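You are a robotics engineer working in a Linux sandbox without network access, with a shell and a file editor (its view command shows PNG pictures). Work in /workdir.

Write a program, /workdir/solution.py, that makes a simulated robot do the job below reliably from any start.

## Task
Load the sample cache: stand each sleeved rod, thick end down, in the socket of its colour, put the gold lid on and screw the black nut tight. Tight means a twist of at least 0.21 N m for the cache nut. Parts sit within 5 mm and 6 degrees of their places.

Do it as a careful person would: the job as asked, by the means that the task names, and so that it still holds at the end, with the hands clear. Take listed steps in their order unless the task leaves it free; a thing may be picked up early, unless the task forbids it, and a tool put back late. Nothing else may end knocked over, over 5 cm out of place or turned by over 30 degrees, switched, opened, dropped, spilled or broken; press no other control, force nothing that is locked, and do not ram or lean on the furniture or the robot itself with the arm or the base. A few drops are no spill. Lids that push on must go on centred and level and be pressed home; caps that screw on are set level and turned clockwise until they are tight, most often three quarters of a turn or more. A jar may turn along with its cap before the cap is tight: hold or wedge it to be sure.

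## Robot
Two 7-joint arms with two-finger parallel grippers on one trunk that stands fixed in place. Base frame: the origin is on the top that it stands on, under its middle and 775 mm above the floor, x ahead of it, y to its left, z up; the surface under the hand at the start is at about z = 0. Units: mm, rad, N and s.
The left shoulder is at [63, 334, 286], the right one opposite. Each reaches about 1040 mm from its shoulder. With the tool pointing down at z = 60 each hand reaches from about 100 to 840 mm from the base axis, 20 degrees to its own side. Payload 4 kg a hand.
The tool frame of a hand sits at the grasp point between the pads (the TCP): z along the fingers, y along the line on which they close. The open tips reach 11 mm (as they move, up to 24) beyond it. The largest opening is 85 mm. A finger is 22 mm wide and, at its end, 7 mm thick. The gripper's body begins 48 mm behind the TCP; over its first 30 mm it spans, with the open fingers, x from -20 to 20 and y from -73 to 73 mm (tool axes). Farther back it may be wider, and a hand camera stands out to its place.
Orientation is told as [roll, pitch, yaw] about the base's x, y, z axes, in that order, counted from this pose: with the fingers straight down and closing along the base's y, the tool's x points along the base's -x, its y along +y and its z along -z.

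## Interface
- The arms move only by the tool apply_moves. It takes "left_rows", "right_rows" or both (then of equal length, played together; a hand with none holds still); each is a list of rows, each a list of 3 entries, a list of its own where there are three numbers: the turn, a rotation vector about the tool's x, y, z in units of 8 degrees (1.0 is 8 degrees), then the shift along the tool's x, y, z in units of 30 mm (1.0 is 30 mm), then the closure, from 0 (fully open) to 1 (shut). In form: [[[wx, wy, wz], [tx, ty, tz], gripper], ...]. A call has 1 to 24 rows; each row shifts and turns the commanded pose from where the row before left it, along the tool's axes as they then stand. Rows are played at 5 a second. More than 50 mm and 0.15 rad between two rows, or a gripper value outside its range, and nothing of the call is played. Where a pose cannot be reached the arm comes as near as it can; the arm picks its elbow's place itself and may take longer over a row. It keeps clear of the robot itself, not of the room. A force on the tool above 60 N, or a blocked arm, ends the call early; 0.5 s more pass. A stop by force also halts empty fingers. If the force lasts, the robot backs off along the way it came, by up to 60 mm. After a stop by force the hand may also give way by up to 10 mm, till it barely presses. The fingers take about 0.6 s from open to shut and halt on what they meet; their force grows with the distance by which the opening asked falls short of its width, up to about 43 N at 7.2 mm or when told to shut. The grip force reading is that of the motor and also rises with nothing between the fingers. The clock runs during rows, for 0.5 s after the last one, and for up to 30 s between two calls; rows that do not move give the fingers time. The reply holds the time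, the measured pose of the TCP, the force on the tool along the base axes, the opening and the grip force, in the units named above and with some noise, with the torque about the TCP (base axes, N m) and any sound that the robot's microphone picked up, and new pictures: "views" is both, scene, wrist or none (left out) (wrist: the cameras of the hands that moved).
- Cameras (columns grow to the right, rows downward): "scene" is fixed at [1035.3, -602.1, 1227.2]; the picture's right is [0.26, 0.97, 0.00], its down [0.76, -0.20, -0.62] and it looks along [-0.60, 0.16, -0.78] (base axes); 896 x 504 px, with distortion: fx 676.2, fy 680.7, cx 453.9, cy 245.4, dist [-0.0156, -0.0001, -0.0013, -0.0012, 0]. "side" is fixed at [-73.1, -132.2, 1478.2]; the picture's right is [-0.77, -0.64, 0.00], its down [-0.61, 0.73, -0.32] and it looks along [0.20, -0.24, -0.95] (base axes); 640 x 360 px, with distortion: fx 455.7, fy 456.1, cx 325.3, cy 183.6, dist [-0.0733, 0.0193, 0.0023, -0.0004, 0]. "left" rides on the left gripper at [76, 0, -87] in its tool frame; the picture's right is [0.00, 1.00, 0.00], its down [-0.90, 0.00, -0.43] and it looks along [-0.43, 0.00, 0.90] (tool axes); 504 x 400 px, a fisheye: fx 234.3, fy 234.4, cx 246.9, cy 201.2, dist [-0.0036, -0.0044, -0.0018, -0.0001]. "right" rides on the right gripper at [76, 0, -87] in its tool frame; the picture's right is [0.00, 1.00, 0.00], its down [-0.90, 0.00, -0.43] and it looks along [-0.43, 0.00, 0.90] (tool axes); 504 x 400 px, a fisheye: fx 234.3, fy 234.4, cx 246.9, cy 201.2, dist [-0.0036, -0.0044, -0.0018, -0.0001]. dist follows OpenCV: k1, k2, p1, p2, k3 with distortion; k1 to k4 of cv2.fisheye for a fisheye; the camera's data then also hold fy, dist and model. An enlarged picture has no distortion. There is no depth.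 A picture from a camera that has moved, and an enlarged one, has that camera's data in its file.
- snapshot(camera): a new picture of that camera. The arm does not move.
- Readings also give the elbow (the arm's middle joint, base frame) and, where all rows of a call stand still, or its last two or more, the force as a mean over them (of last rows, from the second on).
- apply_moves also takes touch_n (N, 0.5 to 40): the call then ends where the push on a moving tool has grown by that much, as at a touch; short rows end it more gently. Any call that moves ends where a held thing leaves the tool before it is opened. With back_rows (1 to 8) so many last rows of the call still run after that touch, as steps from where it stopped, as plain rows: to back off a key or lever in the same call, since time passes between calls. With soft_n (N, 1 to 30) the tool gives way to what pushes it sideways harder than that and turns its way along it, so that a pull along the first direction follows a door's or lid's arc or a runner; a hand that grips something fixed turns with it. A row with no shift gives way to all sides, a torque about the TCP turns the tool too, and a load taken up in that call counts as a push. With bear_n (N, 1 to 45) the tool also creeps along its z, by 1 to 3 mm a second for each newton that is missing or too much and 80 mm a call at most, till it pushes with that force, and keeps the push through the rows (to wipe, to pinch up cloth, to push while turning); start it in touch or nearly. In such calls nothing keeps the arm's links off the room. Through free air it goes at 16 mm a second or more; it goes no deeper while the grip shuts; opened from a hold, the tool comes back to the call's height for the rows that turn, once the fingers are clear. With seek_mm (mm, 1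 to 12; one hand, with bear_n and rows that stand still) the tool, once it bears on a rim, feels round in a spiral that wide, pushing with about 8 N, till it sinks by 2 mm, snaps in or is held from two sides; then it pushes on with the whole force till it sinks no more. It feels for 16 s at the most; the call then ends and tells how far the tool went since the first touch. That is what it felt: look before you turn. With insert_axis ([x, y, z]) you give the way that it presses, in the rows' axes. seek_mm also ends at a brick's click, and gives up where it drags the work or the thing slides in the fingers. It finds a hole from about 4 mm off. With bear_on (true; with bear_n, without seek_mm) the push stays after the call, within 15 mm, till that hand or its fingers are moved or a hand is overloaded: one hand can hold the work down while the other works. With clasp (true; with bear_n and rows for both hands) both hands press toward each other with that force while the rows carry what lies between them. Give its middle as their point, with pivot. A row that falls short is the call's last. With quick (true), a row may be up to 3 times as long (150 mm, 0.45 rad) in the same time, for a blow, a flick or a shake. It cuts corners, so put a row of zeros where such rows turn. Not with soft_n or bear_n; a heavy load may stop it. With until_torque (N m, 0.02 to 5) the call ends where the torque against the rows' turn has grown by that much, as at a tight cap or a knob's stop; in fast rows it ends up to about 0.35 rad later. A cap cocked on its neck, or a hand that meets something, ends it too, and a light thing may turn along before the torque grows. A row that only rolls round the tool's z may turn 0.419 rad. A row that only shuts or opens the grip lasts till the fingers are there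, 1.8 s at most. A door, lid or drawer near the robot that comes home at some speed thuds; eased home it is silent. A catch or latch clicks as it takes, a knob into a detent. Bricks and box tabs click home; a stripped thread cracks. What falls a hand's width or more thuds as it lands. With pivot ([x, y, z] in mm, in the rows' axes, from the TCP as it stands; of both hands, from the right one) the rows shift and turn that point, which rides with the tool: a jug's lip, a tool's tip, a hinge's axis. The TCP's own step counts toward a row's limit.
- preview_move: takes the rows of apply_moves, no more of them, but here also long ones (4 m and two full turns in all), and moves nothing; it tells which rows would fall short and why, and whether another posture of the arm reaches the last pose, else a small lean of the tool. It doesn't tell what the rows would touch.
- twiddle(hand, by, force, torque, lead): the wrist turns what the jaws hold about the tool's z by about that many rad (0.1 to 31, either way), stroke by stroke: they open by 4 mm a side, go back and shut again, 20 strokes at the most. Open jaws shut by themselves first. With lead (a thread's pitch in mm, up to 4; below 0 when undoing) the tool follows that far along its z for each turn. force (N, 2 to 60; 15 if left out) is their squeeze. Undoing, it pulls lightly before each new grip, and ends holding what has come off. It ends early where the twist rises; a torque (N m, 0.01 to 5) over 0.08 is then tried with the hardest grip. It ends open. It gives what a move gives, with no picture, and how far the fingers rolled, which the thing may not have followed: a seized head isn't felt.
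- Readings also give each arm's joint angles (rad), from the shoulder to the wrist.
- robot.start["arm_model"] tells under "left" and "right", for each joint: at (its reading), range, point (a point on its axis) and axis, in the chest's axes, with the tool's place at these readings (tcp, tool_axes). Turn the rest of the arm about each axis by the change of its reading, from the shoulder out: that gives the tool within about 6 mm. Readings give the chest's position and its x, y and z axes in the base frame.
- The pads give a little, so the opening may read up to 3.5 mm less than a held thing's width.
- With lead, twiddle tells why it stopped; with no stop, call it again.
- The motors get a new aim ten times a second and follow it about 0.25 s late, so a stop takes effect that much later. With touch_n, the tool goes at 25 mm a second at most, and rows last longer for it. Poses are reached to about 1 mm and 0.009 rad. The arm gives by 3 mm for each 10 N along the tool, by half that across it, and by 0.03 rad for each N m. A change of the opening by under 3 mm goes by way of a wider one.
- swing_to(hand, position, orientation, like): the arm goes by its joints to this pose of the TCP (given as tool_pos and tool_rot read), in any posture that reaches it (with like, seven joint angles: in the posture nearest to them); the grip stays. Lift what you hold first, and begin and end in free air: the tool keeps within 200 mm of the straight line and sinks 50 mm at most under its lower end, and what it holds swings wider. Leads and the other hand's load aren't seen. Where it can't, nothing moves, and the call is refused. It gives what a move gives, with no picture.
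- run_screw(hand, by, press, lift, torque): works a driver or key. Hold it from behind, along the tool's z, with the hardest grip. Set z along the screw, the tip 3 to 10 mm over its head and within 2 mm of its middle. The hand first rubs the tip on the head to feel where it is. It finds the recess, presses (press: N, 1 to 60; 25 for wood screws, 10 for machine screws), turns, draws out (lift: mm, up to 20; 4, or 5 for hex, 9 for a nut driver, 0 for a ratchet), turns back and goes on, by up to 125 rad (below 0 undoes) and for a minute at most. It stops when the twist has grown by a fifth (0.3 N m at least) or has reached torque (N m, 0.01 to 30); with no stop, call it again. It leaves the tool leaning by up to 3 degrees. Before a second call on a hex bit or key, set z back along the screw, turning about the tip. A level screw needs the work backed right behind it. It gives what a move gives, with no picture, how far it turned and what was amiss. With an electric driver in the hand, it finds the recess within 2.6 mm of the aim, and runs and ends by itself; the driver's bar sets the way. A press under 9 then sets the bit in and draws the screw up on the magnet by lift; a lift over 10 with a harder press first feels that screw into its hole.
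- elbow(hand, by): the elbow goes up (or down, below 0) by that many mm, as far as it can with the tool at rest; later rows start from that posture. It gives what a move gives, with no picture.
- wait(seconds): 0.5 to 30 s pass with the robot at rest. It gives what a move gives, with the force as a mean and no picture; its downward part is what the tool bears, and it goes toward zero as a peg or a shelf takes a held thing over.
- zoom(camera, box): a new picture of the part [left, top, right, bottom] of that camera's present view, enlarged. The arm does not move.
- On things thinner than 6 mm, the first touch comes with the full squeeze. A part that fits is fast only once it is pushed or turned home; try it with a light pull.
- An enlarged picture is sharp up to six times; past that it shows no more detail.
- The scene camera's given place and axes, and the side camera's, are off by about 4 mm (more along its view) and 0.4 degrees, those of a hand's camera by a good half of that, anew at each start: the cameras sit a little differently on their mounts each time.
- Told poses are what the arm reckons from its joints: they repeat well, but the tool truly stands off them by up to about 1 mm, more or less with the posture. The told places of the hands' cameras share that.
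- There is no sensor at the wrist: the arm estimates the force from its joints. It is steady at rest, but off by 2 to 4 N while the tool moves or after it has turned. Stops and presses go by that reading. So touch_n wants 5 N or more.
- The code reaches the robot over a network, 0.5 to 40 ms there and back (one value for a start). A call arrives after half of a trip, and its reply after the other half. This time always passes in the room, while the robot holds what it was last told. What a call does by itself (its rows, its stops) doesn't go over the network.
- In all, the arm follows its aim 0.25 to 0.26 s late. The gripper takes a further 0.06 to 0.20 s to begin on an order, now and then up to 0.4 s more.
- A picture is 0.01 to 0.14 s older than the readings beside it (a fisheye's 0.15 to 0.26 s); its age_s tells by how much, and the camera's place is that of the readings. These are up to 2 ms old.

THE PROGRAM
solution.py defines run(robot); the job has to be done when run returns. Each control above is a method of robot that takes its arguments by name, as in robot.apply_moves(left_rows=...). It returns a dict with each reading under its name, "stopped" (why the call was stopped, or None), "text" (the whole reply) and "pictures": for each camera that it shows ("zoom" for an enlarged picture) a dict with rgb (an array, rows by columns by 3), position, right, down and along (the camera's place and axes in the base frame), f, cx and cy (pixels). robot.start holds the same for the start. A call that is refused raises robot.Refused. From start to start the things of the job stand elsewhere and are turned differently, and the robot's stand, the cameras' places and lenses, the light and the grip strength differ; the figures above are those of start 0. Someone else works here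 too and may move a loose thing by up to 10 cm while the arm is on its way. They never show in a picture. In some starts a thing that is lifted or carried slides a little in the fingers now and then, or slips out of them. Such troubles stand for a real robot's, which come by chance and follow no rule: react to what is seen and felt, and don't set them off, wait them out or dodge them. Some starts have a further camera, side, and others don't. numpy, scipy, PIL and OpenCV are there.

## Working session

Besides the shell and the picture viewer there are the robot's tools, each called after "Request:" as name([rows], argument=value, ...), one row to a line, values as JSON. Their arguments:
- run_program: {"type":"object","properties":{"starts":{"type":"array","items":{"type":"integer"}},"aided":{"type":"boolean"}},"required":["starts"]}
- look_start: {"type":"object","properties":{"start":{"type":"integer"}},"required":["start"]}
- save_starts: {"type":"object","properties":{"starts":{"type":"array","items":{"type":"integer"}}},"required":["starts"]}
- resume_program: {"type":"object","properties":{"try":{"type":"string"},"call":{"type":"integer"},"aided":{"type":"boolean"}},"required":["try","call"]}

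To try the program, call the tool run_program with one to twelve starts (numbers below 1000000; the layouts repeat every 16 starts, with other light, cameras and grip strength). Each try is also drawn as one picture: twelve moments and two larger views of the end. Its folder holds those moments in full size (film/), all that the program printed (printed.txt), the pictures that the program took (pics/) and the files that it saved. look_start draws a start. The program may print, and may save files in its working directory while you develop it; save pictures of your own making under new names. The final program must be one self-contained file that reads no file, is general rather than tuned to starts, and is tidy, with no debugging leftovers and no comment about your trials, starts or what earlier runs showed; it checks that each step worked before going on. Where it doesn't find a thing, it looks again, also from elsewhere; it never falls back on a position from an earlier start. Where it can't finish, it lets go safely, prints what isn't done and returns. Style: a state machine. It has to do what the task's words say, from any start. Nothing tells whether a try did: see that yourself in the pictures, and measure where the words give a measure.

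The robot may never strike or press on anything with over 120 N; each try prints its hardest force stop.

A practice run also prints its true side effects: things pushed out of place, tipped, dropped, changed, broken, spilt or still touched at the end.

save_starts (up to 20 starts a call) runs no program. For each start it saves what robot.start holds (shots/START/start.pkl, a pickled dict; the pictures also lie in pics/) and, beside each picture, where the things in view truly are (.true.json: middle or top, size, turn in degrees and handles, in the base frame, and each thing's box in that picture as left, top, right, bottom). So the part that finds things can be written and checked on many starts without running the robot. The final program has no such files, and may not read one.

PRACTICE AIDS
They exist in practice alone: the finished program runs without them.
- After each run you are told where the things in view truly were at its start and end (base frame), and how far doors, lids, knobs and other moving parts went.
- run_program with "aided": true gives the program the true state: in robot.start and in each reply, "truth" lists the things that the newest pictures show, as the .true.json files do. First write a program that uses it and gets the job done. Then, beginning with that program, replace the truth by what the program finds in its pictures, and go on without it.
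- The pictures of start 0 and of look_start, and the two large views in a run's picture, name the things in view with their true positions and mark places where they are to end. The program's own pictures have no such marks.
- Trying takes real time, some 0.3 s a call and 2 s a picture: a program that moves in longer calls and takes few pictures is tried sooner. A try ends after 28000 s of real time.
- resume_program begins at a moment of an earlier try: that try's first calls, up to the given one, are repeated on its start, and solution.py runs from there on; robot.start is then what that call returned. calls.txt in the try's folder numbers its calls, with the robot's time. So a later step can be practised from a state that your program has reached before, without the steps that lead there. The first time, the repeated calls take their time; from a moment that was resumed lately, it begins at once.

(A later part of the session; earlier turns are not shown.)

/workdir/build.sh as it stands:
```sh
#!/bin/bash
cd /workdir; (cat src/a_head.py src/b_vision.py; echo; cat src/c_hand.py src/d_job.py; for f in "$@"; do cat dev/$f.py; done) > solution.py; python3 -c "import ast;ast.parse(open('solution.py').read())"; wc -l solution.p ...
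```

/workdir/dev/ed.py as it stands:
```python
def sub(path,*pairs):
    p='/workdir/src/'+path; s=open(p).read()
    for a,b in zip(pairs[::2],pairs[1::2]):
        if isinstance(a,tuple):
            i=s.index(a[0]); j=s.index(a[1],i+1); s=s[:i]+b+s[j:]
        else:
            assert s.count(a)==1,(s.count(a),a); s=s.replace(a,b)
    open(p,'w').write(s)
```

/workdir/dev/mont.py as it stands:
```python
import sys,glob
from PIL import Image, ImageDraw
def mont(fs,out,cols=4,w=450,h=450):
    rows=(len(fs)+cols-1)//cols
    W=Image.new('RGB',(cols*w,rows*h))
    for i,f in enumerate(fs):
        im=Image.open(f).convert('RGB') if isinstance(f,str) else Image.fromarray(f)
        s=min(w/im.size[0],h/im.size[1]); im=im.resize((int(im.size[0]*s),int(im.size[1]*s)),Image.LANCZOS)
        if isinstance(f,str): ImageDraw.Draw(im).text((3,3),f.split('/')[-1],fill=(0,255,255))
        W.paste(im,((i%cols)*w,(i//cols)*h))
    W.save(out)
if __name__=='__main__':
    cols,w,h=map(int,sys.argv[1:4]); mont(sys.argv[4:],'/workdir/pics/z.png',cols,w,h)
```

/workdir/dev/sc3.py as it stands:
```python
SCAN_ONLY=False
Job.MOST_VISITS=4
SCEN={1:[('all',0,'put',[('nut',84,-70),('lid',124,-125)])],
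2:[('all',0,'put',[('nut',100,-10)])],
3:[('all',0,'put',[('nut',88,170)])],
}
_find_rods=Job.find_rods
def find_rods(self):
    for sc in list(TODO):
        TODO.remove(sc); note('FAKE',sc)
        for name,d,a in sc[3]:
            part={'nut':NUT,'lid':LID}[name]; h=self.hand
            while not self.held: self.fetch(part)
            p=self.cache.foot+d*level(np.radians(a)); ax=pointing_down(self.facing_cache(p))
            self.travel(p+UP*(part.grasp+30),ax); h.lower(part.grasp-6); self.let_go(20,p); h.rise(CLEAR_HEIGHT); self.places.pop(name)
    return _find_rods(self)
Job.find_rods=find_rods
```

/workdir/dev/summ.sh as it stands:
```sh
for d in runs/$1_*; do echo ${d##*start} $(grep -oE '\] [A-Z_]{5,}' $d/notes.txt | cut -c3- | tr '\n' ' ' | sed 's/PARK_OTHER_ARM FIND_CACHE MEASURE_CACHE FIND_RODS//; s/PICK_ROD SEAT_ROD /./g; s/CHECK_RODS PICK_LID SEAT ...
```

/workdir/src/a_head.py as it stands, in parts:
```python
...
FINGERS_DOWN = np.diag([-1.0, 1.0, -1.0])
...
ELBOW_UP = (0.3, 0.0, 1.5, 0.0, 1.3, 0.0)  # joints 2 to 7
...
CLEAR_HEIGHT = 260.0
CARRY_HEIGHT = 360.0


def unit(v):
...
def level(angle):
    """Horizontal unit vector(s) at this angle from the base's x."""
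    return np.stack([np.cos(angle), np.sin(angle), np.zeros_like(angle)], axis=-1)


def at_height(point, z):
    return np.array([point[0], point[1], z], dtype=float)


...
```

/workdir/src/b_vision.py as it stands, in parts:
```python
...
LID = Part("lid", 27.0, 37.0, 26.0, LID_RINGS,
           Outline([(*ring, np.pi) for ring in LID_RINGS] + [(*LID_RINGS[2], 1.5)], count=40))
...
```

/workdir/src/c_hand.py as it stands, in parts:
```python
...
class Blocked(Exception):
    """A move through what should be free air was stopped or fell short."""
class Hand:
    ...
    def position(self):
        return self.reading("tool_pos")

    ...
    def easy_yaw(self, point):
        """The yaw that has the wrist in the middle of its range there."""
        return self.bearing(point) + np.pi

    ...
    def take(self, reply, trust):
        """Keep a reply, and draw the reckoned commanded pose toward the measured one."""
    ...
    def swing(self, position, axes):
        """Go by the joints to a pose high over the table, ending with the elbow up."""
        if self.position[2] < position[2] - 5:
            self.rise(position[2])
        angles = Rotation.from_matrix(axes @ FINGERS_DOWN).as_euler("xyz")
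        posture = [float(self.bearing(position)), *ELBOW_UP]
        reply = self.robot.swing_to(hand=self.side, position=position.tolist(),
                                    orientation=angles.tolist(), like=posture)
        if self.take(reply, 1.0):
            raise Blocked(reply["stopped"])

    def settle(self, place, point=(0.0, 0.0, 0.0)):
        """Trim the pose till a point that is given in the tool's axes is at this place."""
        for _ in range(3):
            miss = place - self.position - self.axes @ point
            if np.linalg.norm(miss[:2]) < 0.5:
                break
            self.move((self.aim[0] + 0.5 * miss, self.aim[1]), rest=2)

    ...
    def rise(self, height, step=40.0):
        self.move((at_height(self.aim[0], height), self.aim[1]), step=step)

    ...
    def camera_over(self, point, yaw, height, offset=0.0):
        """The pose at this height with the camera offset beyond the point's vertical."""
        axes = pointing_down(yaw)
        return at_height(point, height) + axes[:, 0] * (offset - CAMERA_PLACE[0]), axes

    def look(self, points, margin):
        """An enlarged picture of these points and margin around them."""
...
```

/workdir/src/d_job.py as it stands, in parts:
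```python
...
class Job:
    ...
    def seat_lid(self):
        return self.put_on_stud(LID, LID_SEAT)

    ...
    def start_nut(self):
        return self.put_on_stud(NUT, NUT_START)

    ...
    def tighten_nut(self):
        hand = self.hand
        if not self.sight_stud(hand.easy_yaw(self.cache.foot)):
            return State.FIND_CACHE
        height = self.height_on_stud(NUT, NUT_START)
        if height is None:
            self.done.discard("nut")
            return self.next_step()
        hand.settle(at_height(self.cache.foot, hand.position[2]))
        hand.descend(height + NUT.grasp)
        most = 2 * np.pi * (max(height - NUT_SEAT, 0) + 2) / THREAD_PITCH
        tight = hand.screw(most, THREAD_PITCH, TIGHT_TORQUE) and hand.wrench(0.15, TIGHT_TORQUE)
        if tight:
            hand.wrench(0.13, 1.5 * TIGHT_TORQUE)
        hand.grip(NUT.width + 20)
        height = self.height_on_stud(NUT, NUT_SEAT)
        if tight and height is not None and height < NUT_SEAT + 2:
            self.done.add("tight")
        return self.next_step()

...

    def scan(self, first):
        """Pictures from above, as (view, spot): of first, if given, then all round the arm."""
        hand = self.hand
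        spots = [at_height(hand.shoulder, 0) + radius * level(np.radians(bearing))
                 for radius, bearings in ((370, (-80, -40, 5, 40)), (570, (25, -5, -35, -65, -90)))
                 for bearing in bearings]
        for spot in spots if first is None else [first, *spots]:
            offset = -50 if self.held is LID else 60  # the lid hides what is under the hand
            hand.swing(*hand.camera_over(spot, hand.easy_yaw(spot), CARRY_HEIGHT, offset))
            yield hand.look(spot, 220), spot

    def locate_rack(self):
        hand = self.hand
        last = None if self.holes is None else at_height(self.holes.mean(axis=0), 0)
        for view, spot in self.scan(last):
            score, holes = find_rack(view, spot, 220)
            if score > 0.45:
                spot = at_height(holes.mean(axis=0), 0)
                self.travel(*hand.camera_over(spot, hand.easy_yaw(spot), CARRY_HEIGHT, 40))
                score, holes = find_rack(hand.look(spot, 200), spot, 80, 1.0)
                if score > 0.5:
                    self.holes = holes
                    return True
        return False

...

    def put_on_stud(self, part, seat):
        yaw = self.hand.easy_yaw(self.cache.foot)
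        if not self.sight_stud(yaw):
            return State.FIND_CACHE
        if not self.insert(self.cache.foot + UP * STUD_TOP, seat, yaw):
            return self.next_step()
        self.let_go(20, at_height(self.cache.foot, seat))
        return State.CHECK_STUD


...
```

Request:
run_program(starts=[1,2,3], aided=true)

```text
start 1: the program ran to its end; ended at 591 s after 265 calls; force stops 0; side effects: none; picture: runs/022_start1/film.png
truly, at the start (base frame, mm): sleeved rod middle [496.0, -257.0, 80.0], turned 143.0 degrees; sleeved rod middle [478.0, -315.0, 80.0], turned -167.0 degrees; sleeved rod middle [513.0, -200.0, 80.0], turned 93.0 degrees; sleeved rod middle [438.0, -240.0, 80.0], turned -57.0 degrees; sleeved rod middle [461.0, -372.0, 80.0], turned -117.0 degrees; sleeved rod middle [404.0, -355.0, 80.0], turned 43.0 degrees; cache lid middle [34.0, -836.0, 14.0], turned 104.0 degrees; cache nut middle [148.0, -756.0, 9.0], turned -169.0 degrees; weighing cup middle [480.0, -560.0, 40.0], turned -90.0 degrees; soil cup middle [620.0, -550.0, 48.0], turned -90.0 degrees; jar lid middle [750.0, -470.0, 89.0], turned -86.0 degrees; jar lid middle [758.0, -565.0, 89.0], turned -78.0 degrees; soil scoop middle [610.0, -350.0, 21.0], turned -90.0 degrees; rod rack middle [458.0, -277.0, 21.0], turned -107.0 degrees; bench scale middle [510.0, -730.0, 9.0], turned -90.0 degrees; jar lid middle [758.0, -375.0, 89.0], turned -94.0 degrees
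truly, at the end (base frame, mm): sleeved rod middle [85.0, -685.0, 90.0], turned 44.0 degrees; sleeved rod middle [120.0, -665.0, 90.0], turned 161.0 degrees; sleeved rod middle [120.0, -625.0, 90.0], turned -73.0 degrees; sleeved rod middle [85.0, -605.0, 90.0], turned -160.0 degrees; sleeved rod middle [51.0, -625.0, 90.0], turned -141.0 degrees; sleeved rod middle [50.0, -665.0, 90.0], turned -103.0 degrees; cache lid middle [84.0, -645.0, 169.0], turned 117.0 degrees; cache nut middle [85.0, -645.0, 190.0], turned 140.0 degrees; sample cache middle [85.0, -645.0, 98.0], turned -90.0 degrees
truly, parts that move: bench scale tare button slides from 0 (shut) to 2 (open) mm: -0 at the start, -0 to -0 on the way, -0 at the end
scenario 1 [('all', 0, 'put', [('nut', 84, -70), ('lid', 124, -125)])]
The cache is loaded and shut.

start 2: the program ran to its end; ended at 550 s after 239 calls; force stops 0; side effects: none; picture: runs/022_start2/film.png
truly, at the start (base frame, mm): sleeved rod middle [501.0, -301.0, 80.0], turned 156.0 degrees; sleeved rod middle [497.0, -361.0, 80.0], turned -154.0 degrees; sleeved rod middle [505.0, -241.0, 80.0], turned 106.0 degrees; sleeved rod middle [441.0, -297.0, 80.0], turned -44.0 degrees; sleeved rod middle [493.0, -420.0, 80.0], turned -104.0 degrees; sleeved rod middle [433.0, -417.0, 80.0], turned 56.0 degrees; cache lid middle [36.0, -797.0, 14.0], turned -99.0 degrees; cache nut middle [144.0, -781.0, 9.0], turned -123.0 degrees; weighing cup middle [480.0, -560.0, 40.0], turned -90.0 degrees; jar lid middle [750.0, -280.0, 89.0], turned -102.0 degrees; rod rack middle [469.0, -329.0, 21.0], turned -94.0 degrees; soil cup middle [620.0, -550.0, 48.0], turned -90.0 degrees; sample jar middle [750.0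, -280.0, 47.0], turned -102.0 degrees; soil scoop middle [610.0, -350.0, 21.0], turned -90.0 degrees; soil tamper middle [240.0, -220.0, 68.0], turned -90.0 degrees; bench scale middle [510.0, -730.0, 9.0], turned -90.0 degrees
truly, at the end (base frame, mm): sleeved rod middle [85.0, -685.0, 90.0], turned 62.0 degrees; sleeved rod middle [120.0, -665.0, 90.0], turned -180.0 degrees; sleeved rod middle [120.0, -625.0, 90.0], turned -53.0 degrees; sleeved rod middle [86.0, -605.0, 90.0], turned -137.0 degrees; sleeved rod middle [51.0, -624.0, 90.0], turned -122.0 degrees; sleeved rod middle [50.0, -665.0, 90.0], turned -81.0 degrees; cache lid middle [85.0, -645.0, 169.0], turned -77.0 degrees; cache nut middle [85.0, -645.0, 190.0], turned -163.0 degrees; sample cache middle [85.0, -645.0, 98.0], turned -90.0 degrees
truly, parts that move: bench scale tare button slides from 0 (shut) to 2 (open) mm: -0 at the start, -0 to -0 on the way, -0 at the end
scenario 2 [('all', 0, 'put', [('nut', 100, -10)])]
The cache is loaded and shut.

start 3: the program ran to its end; ended at 547 s after 367 calls; force stops 0; side effects: none; picture: runs/022_start3/film.png
truly, at the start (base frame, mm): sleeved rod middle [423.0, -219.0, 80.0], turned -178.0 degrees; sleeved rod middle [445.0, -275.0, 80.0], turned -128.0 degrees; sleeved rod middle [400.0, -163.0, 80.0], turned 132.0 degrees; sleeved rod middle [367.0, -242.0, 80.0], turned -18.0 degrees; sleeved rod middle [468.0, -330.0, 80.0], turned -78.0 degrees; sleeved rod middle [412.0, -353.0, 80.0], turned 82.0 degrees; cache lid middle [-14.0, -835.0, 14.0], turned -145.0 degrees; cache nut middle [117.0, -809.0, 9.0], turned 169.0 degrees; weighing cup middle [480.0, -560.0, 40.0], turned -90.0 degrees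; rod rack middle [406.0, -258.0, 21.0], turned -68.0 degrees; jar lid middle [750.0, -280.0, 89.0], turned -102.0 degrees; sample jar middle [750.0, -280.0, 47.0], turned -102.0 degrees; soil scoop middle [610.0, -350.0, 21.0], turned -90.0 degrees; soil cup middle [620.0, -550.0, 48.0], turned -90.0 degrees; soil tamper middle [240.0, -220.0, 68.0], turned -90.0 degrees; jar lid middle [758.0, -375.0, 89.0], turned -94.0 degrees
truly, at the end (base frame, mm): sleeved rod middle [85.0, -685.0, 90.0], turned 78.0 degrees; sleeved rod middle [119.0, -665.0, 90.0], turned -166.0 degrees; sleeved rod middle [120.0, -625.0, 90.0], turned -47.0 degrees; sleeved rod middle [85.0, -605.0, 90.0], turned -122.0 degrees; sleeved rod middle [50.0, -625.0, 90.0], turned -109.0 degrees; sleeved rod middle [50.0, -665.0, 90.0], turned -68.0 degrees; cache lid middle [84.0, -645.0, 169.0], turned -108.0 degrees; cache nut middle [-1.0, -630.0, 9.0], turned 58.0 degrees; sample cache middle [85.0, -645.0, 98.0], turned -90.0 degrees
truly, parts that move: bench scale tare button slides from 0 (shut) to 2 (open) mm: -0 at the start, -0 to -0 on the way, -0 at the end
scenario 3 [('all', 0, 'put', [('nut', 88, 170)])]
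Giving up at PICK_NUT.
Not done: the nut is not on; the nut is not tight.
```

```bash
cd /workdir && bash dev/summ.sh 022 | cut -c1-420; grep -n "PICK_NUT" -A14 runs/022_start3/notes.txt | cut -c1-160 | head -40; cat dev/L.py
```

```text
1 ......L N | lows 10 seek 0 | 155.71 190.18 189.74 182.55 | 38.1 TTF 3
2 ......L N | lows 9 seek 0 | 155.02 189.67 190.48 183.1 | 38.1 TTF 3
3 ......L PICK_NUT CHECK_STUD PICK_NUT CHECK_STUD PICK_NUT CHECK_STUD PICK_NUT CHECK_STUD WITHDRAW | lows 8 seek 0 | 155.21 177.29 176.56 178.19 176.63 | 0
133:[197 312s] PICK_NUT 
134-[206 323s]     find_rings (0.46, [ 531.69 -129.95    0.  ])
135-[208 326s]     find_rings (0.56, [ 305.29 -125.15    0.  ])
136-[213 332s]     find_rings (0.47, [ 530.54 -122.77    0.  ])
137-[215 334s]     find_rings (0.23, [537.54 -65.37   0.  ])
138-[220 340s]     find_rings (0.49, [ 530.9  -122.71    0.  ])
139-[225 346s]     find_rings (0.47, [ 531.73 -130.08    0.  ])
140-[232 356s] CHECK_STUD 
141-[234 360s]     fit_upright (0.23, [  85.76 -645.41  177.29])
142-[234 360s]     height_on_stud None
143:[234 360s] PICK_NUT 
144-[239 368s]     find_rings (0.37, [  84.93 -638.88  167.  ])
145-[241 372s]     find_rings (0.17, [ 309.93 -716.28  167.  ])
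146-[250 384s]     find_rings (0.46, [ 531.89 -129.35    0.  ])
147-[252 387s]     find_rings (0.55, [ 305.29 -125.75    0.  ])
148-[257 394s]     find_rings (0.49, [ 530.54 -122.77    0.  ])
149-[259 395s]     find_rings (0.24, [536.54 -64.77   0.  ])
150-[264 401s]     find_rings (0.48, [ 531.7  -130.11    0.  ])
151-[269 408s]     find_rings (0.46, [ 531.53 -129.88    0.  ])
152-[276 418s] CHECK_STUD 
153-[278 421s]     fit_upright (0.27, [  84.89 -645.48  176.56])
154-[278 421s]     height_on_stud None
155:[278 421s] PICK_NUT 
156-[283 429s]     find_rings (0.38, [  84.93 -638.28  167.  ])
157-[285 433s]     find_rings (0.17, [ 307.13 -725.88  167.  ])
158-[294 446s]     find_rings (0.45, [ 531.49 -129.75    0.  ])
159-[296 448s]     find_rings (0.56, [ 305.49 -125.75    0.  ])
160-[301 455s]     find_rings (0.47, [ 531.34 -129.57    0.  ])
161-[303 457s]     find_rings (0.26, [536.54 -65.17   0.  ])
162-[308 462s]     find_rings (0.51, [ 532.1  -130.11    0.  ])
163-[313 469s]     find_rings (0.46, [ 531.73 -130.08    0.  ])
164-[320 479s] CHECK_STUD 
165-[322 483s]     fit_upright (0.17, [  85.67 -645.42  178.19])
166-[322 483s]     height_on_stud None
167:[322 483s] PICK_NUT 
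168-[327 491s]     find_rings (0.34, [  85.33 -639.08  167.  ])
169-[329 494s]     find_rings (0.20, [ 295.13 -701.28  167.  ])
170-[338 507s]     find_rings (0.46, [ 531.29 -130.35    0.  ])
171-[340 510s]     find_rings (0.53, [ 305.29 -125.55    0.  ])
172-[345 516s]     find_rings (0.48, [ 531.34 -128.77    0.  ])
import sys,glob,pickle,os
sys.path.insert(0,'/workdir/dev')
for f in sorted(glob.glob('/workdir/src/*.py')): exec(compile(open(f).read(),f,'exec'))
from mont import mont
np.set_printoptions(precision=2,suppress=True,linewidth=200,legacy='1.25')
def load(d):
    out=[]
    for e in pickle.load(open(f'{d}/log.pkl' if '/' in d else f'/workdir/runs/{d}/log.pkl','rb')):
        v=HandView(e['pic'],e['pos'],e['mount']); v.tag=e.get('tag',''); v.truth=e['truth']; v.t=e['t']; v.mount=e['mount']; out.append(v)
    return out
def img(v,txt=''):
    im=v.picture['rgb'].copy(); cv2.putText(im,txt or v.tag,(4,18),0,.6,(0,255,255),2); return im
def show(ims,cols=4,w=400,h=None): mont(ims,'/workdir/pics/z.png',cols,w,h or w)
```

```bash
cd /workdir/dev && cat > /tmp/e2.py <<'EOF'
from ed import sub
sub('d_job.py',
('    def scan(self, first):','    def locate_rack('),
'''    def scan(self, *likely):
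        """Pictures from above, as (view, spot): of the likely spots, then all round the arm."""
        hand = self.hand
        spots = [spot for spot in likely if spot is not None]
        spots += [at_height(hand.shoulder, 0) + radius * level(np.radians(bearing))
                  for radius, bearings in SCAN_ARCS for bearing in bearings]
        for spot in spots:
            offset = -50 if self.held is LID else 60  # the lid hides what is under the hand
            if hand.swing(*hand.camera_over(spot, hand.easy_yaw(spot), CARRY_HEIGHT, offset)):
                yield hand.look(spot, 220), spot

''',
'''        hand = self.hand
        for view, spot in self.scan(self.places.get(part.name)):
''',
'''        hand = self.hand
        sides = hand.bearing(self.cache.foot) + np.radians([0, -110, 110])
        beside_cache = self.cache.foot + 140 * level(sides)
        for view, spot in self.scan(self.places.get(part.name), *beside_cache):
''')
sub('c_hand.py',
('        """Go by the joints to a pose high','    def settle('),
'''        """Go by the joints to a high pose, with the elbow up; tells whether it is in reach."""
        if self.position[2] < position[2] - 5:
            self.rise(position[2])
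        angles = Rotation.from_matrix(axes @ FINGERS_DOWN).as_euler("xyz")
        posture = [float(self.bearing(position)), *ELBOW_UP]
        try:
            reply = self.robot.swing_to(hand=self.side, position=position.tolist(),
                                        orientation=angles.tolist(), like=posture)
        except self.robot.Refused:
            return False
        if self.take(reply, 1.0):
            raise Blocked(reply["stopped"])
        return True

''')
sub('a_head.py','CARRY_HEIGHT = 360.0\n','''CARRY_HEIGHT = 360.0
SCAN_ARCS = ((370, (-80, -40, 5, 40)), (570, (25, -5, -35, -65, -90)))  # about the shoulder, degrees
''')
EOF
PYTHONPATH=. python3 /tmp/e2.py && cd .. && sed -i "s/^SCEN={1:.*/SCEN={5:[('all',0,'put',[('nut',90,100)])],8:[('all',0,'put',[('lid',126,180),('nut',95,20)])],/" dev/sc3.py && ./build.sh spy inj sc3 && awk 'length>100' src/*.py
```

```text
1256 solution.py
SCAN_ARCS = ((370, (-80, -40, 5, 40)), (570, (25, -5, -35, -65, -90)))  # about the shoulder, degrees
```

Request:
run_program(starts=[3,5,8], aided=true)

```text
start 3: the program ran to its end; ended at 554 s after 243 calls; force stops 0; side effects: none; picture: runs/023_start3/film.png
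truly, at the start (base frame, mm): sleeved rod middle [423.0, -219.0, 80.0], turned -178.0 degrees; sleeved rod middle [445.0, -275.0, 80.0], turned -128.0 degrees; sleeved rod middle [400.0, -163.0, 80.0], turned 132.0 degrees; sleeved rod middle [367.0, -242.0, 80.0], turned -18.0 degrees; sleeved rod middle [468.0, -330.0, 80.0], turned -78.0 degrees; sleeved rod middle [412.0, -353.0, 80.0], turned 82.0 degrees; cache lid middle [-14.0, -835.0, 14.0], turned -145.0 degrees; cache nut middle [117.0, -809.0, 9.0], turned 169.0 degrees; weighing cup middle [480.0, -560.0, 40.0], turned -90.0 degrees; rod rack middle [406.0, -258.0, 21.0], turned -68.0 degrees; jar lid middle [750.0, -280.0, 89.0], turned -102.0 degrees; sample jar middle [750.0, -280.0, 47.0], turned -102.0 degrees; soil scoop middle [610.0, -350.0, 21.0], turned -90.0 degrees; soil cup middle [620.0, -550.0, 48.0], turned -90.0 degrees; soil tamper middle [240.0, -220.0, 68.0], turned -90.0 degrees; jar lid middle [758.0, -375.0, 89.0], turned -94.0 degrees
truly, at the end (base frame, mm): sleeved rod middle [85.0, -685.0, 90.0], turned 75.0 degrees; sleeved rod middle [120.0, -665.0, 90.0], turned -166.0 degrees; sleeved rod middle [120.0, -625.0, 90.0], turned -47.0 degrees; sleeved rod middle [85.0, -605.0, 90.0], turned -125.0 degrees; sleeved rod middle [51.0, -625.0, 90.0], turned -108.0 degrees; sleeved rod middle [51.0, -665.0, 90.0], turned -64.0 degrees; cache lid middle [85.0, -644.0, 169.0], turned -109.0 degrees; cache nut middle [85.0, -645.0, 190.0], turned 140.0 degrees; sample cache middle [85.0, -645.0, 98.0], turned -90.0 degrees
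truly, parts that move: bench scale tare button slides from 0 (shut) to 2 (open) mm: -0 at the start, -0 to -0 on the way, -0 at the end
scenario 3 [('all', 0, 'put', [('nut', 88, 170)])]
The cache is loaded and shut.

start 5: the program ran to its end; ended at 399 s after 230 calls; force stops 0; side effects: none; picture: runs/023_start5/film.png
truly, at the start (base frame, mm): sleeved rod middle [478.0, -210.0, 80.0], turned 156.0 degrees; sleeved rod middle [474.0, -270.0, 80.0], turned -154.0 degrees; sleeved rod middle [483.0, -151.0, 80.0], turned 106.0 degrees; sleeved rod middle [418.0, -206.0, 80.0], turned -44.0 degrees; sleeved rod middle [470.0, -330.0, 80.0], turned -104.0 degrees; sleeved rod middle [410.0, -326.0, 80.0], turned 56.0 degrees; cache lid middle [33.0, -724.0, 14.0], turned -89.0 degrees; cache nut middle [148.0, -682.0, 9.0], turned -89.0 degrees; soil tamper middle [240.0, -120.0, 68.0], turned -90.0 degrees; bench scale tare button middle [424.0, -685.0, 19.0], slid to -0.0 (shut 0.0, open 2.0); weighing cup middle [480.0, -460.0, 40.0], turned -90.0 degrees; bench scale middle [510.0, -630.0, 9.0], turned -90.0 degrees; soil cup middle [620.0, -450.0, 48.0], turned -90.0 degrees; rod rack middle [446.0, -238.0, 21.0], turned -94.0 degrees; jar lid middle [758.0, -465.0, 89.0], turned -78.0 degrees; gravel cup middle [760.0, -580.0, 45.0], turned -90.0 degrees
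truly, at the end (base frame, mm): sleeved rod middle [85.0, -585.0, 90.0], turned 50.0 degrees; sleeved rod middle [120.0, -565.0, 90.0], turned 168.0 degrees; sleeved rod middle [120.0, -525.0, 90.0], turned -67.0 degrees; sleeved rod middle [86.0, -505.0, 90.0], turned -153.0 degrees; sleeved rod middle [51.0, -525.0, 90.0], turned -134.0 degrees; sleeved rod middle [51.0, -565.0, 90.0], turned -94.0 degrees; cache lid middle [35.0, -725.0, 14.0], turned -83.0 degrees; cache nut middle [85.0, -545.0, 198.0], turned -120.0 degrees; sample cache middle [85.0, -545.0, 98.0], turned -90.0 degrees; tote lid middle [901.0, 292.0, 123.0], turned -84.0 degrees
truly, parts that move: bench scale tare button slides from 0 (shut) to 2 (open) mm: -0 at the start, -0 to -0 on the way, -0 at the end
scenario 5 [('all', 0, 'put', [('nut', 90, 100)])]
FIND_RODS was interrupted: the arm fell short of its aim
Giving up at SEAT_LID.
Not done: the lid is not on; the nut is not on; the nut is not tight.

start 8: the program ran to its end; ended at 600 s after 259 calls; force stops 0; side effects: none; picture: runs/023_start8/film.png
truly, at the start (base frame, mm): sleeved rod middle [492.0, -178.0, 80.0], turned 155.0 degrees; sleeved rod middle [487.0, -238.0, 80.0], turned -155.0 degrees; sleeved rod middle [497.0, -118.0, 80.0], turned 105.0 degrees; sleeved rod middle [432.0, -173.0, 80.0], turned -45.0 degrees; sleeved rod middle [482.0, -297.0, 80.0], turned -105.0 degrees; sleeved rod middle [422.0, -292.0, 80.0], turned 55.0 degrees; cache lid middle [33.0, -708.0, 14.0], turned -76.0 degrees; cache nut middle [140.0, -735.0, 9.0], turned -40.0 degrees; weighing cup middle [480.0, -460.0, 40.0], turned -90.0 degrees; soil cup middle [620.0, -450.0, 48.0], turned -90.0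 degrees; bench scale middle [510.0, -630.0, 9.0], turned -90.0 degrees; bench scale tare button middle [424.0, -685.0, 19.0], slid to -0.0 (shut 0.0, open 2.0); jar lid middle [758.0, -465.0, 89.0], turned -78.0 degrees; rod rack middle [459.0, -205.0, 21.0], turned -95.0 degrees; soil tamper middle [240.0, -120.0, 68.0], turned -90.0 degrees; jar lid middle [750.0, -370.0, 89.0], turned -86.0 degrees
truly, at the end (base frame, mm): sleeved rod middle [85.0, -586.0, 90.0], turned 46.0 degrees; sleeved rod middle [120.0, -565.0, 90.0], turned 163.0 degrees; sleeved rod middle [120.0, -526.0, 90.0], turned -71.0 degrees; sleeved rod middle [85.0, -505.0, 90.0], turned -158.0 degrees; sleeved rod middle [51.0, -525.0, 90.0], turned -139.0 degrees; sleeved rod middle [50.0, -565.0, 90.0], turned -101.0 degrees; cache lid middle [85.0, -546.0, 169.0], turned -60.0 degrees; cache nut middle [85.0, -545.0, 190.0], turned -71.0 degrees; sample cache middle [85.0, -545.0, 98.0], turned -90.0 degrees; tote lid middle [901.0, 292.0, 123.0], turned -84.0 degrees; tote lid middle [902.0, 297.0, 110.0], turned -84.0 degrees
truly, parts that move: bench scale tare button slides from 0 (shut) to 2 (open) mm: -0 at the start, -0 to -0 on the way, -0 at the end
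scenario 8 [('all', 0, 'put', [('lid', 126, 180), ('nut', 95, 20)])]
The cache is loaded and shut.
```

```bash
cd /workdir/dev && cat > /tmp/e3.py <<'EOF'
from ed import sub
sub('a_head.py','''SCAN_ARCS = ((370, (-80, -40, 5, 40)), (570, (25, -5, -35, -65, -90)))  # about the shoulder, degrees
''','''# Where a search looks: radii about the shoulder, each with its bearings in degrees.
SCAN_ARCS = ((370, (-80, -40, 5, 40)), (570, (25, -5, -35, -65, -90)))
''')
EOF
PYTHONPATH=. python3 /tmp/e3.py && cd .. && ./build.sh && awk 'length>100' solution.py; python3 - <<'EOF'
import ast,re,collections
s=open('/workdir/solution.py').read(); t=ast.parse(s)
names=set()
for n in ast.walk(t):
    if isinstance(n,(ast.FunctionDef,ast.ClassDef)): names.add(n.name)
    if isinstance(n,ast.Name) and isinstance(n.ctx,ast.Store): names.add(n.id)
    if isinstance(n,ast.Attribute) and isinstance(n.ctx,ast.Store): names.add(n.attr)
    if isinstance(n,ast.alias): names.add(n.asname or n.name)
    if isinstance(n,ast.arg): names.add(n.arg)
loads=collections.Counter([n.id for n in ast.walk(t) if isinstance(n,ast.Name) and isinstance(n.ctx,ast.Load)]+[n.attr for n in ast.walk(t) if isinstance(n,ast.Attribute) and isinstance(n.ctx,ast.Load)])
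print(sorted(n for n in names if not loads[n]))
for f in ast.walk(t):
    if isinstance(f,ast.FunctionDef):
        st={n.id for n in ast.walk(f) if isinstance(n,ast.Name) and isinstance(n.ctx,ast.Store)}|{a.arg for a in f.args.args}
        ld={n.id for n in ast.walk(f) if isinstance(n,ast.Name) and isinstance(n.ctx,ast.Load)}
        if st-ld-{'_','self'}: print(f.name,st-ld-{'_','self'})
EOF
grep -n "open(\|truth\|pickle" solution.py; grep -n -B3 -A3 "^# -----" solution.py | cut -c1-90
```

```text
1118 solution.py
['_', 'back_off', 'check_rods', 'check_stud', 'find_rods', 'measure_cache', 'park_other_arm', 'pick_lid', 'pick_nut', 'pick_rod', 'seat_lid', 'seat_rod', 'start_nut', 'tighten_nut', 'withdraw']
put_on_stud {'part'}
82-    return np.arctan2(-axes[0, 1], axes[1, 1])
83-
84-
85:# ---------------------------------------------------------------- pictures
86-
87-class View:
88-    """An undistorted picture with the pose of its camera."""
--
234-    return float(np.median(view.rgb[::4, ::4]))
235-
236-
237:# ---------------------------------------------------------------- turned parts
238-
239-class Outline:
240-    """The edges that a turned part shows.
--
385-    return (better, free) if better > score + 0.05 else (score, found)
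386-
387-
388:# ---------------------------------------------------------------- the rack and the ca
389-
390-def find_rack(view, centre, reach, cell=1.5):
391-    """Best place for the rack's grid of holes: (score, the holes' floors)."""
--
483-    return [COLOURS[k] for k in linear_sum_assignment(np.array(table))[1]]
484-
485-
486:# ---------------------------------------------------------------- the arm
487-
488-class Blocked(Exception):
489-    """A move through what should be free air was stopped or fell short."""
--
686-        return HandView(reply["pictures"]["zoom"], self.position, self.mount)
687-
688-
689:# ---------------------------------------------------------------- the job
690-
691-class State(Enum):
692-    PARK_OTHER_ARM = auto()
```

```bash
cd /workdir && sed -i 's/self.put_on_stud(LID, LID_SEAT)/self.put_on_stud(LID_SEAT)/; s/self.put_on_stud(NUT, NUT_START)/self.put_on_stud(NUT_START)/; s/def put_on_stud(self, part, seat):/def put_on_stud(self, seat):/' src/d_job.py && ./build.sh spy
```

```text
1173 solution.py
```

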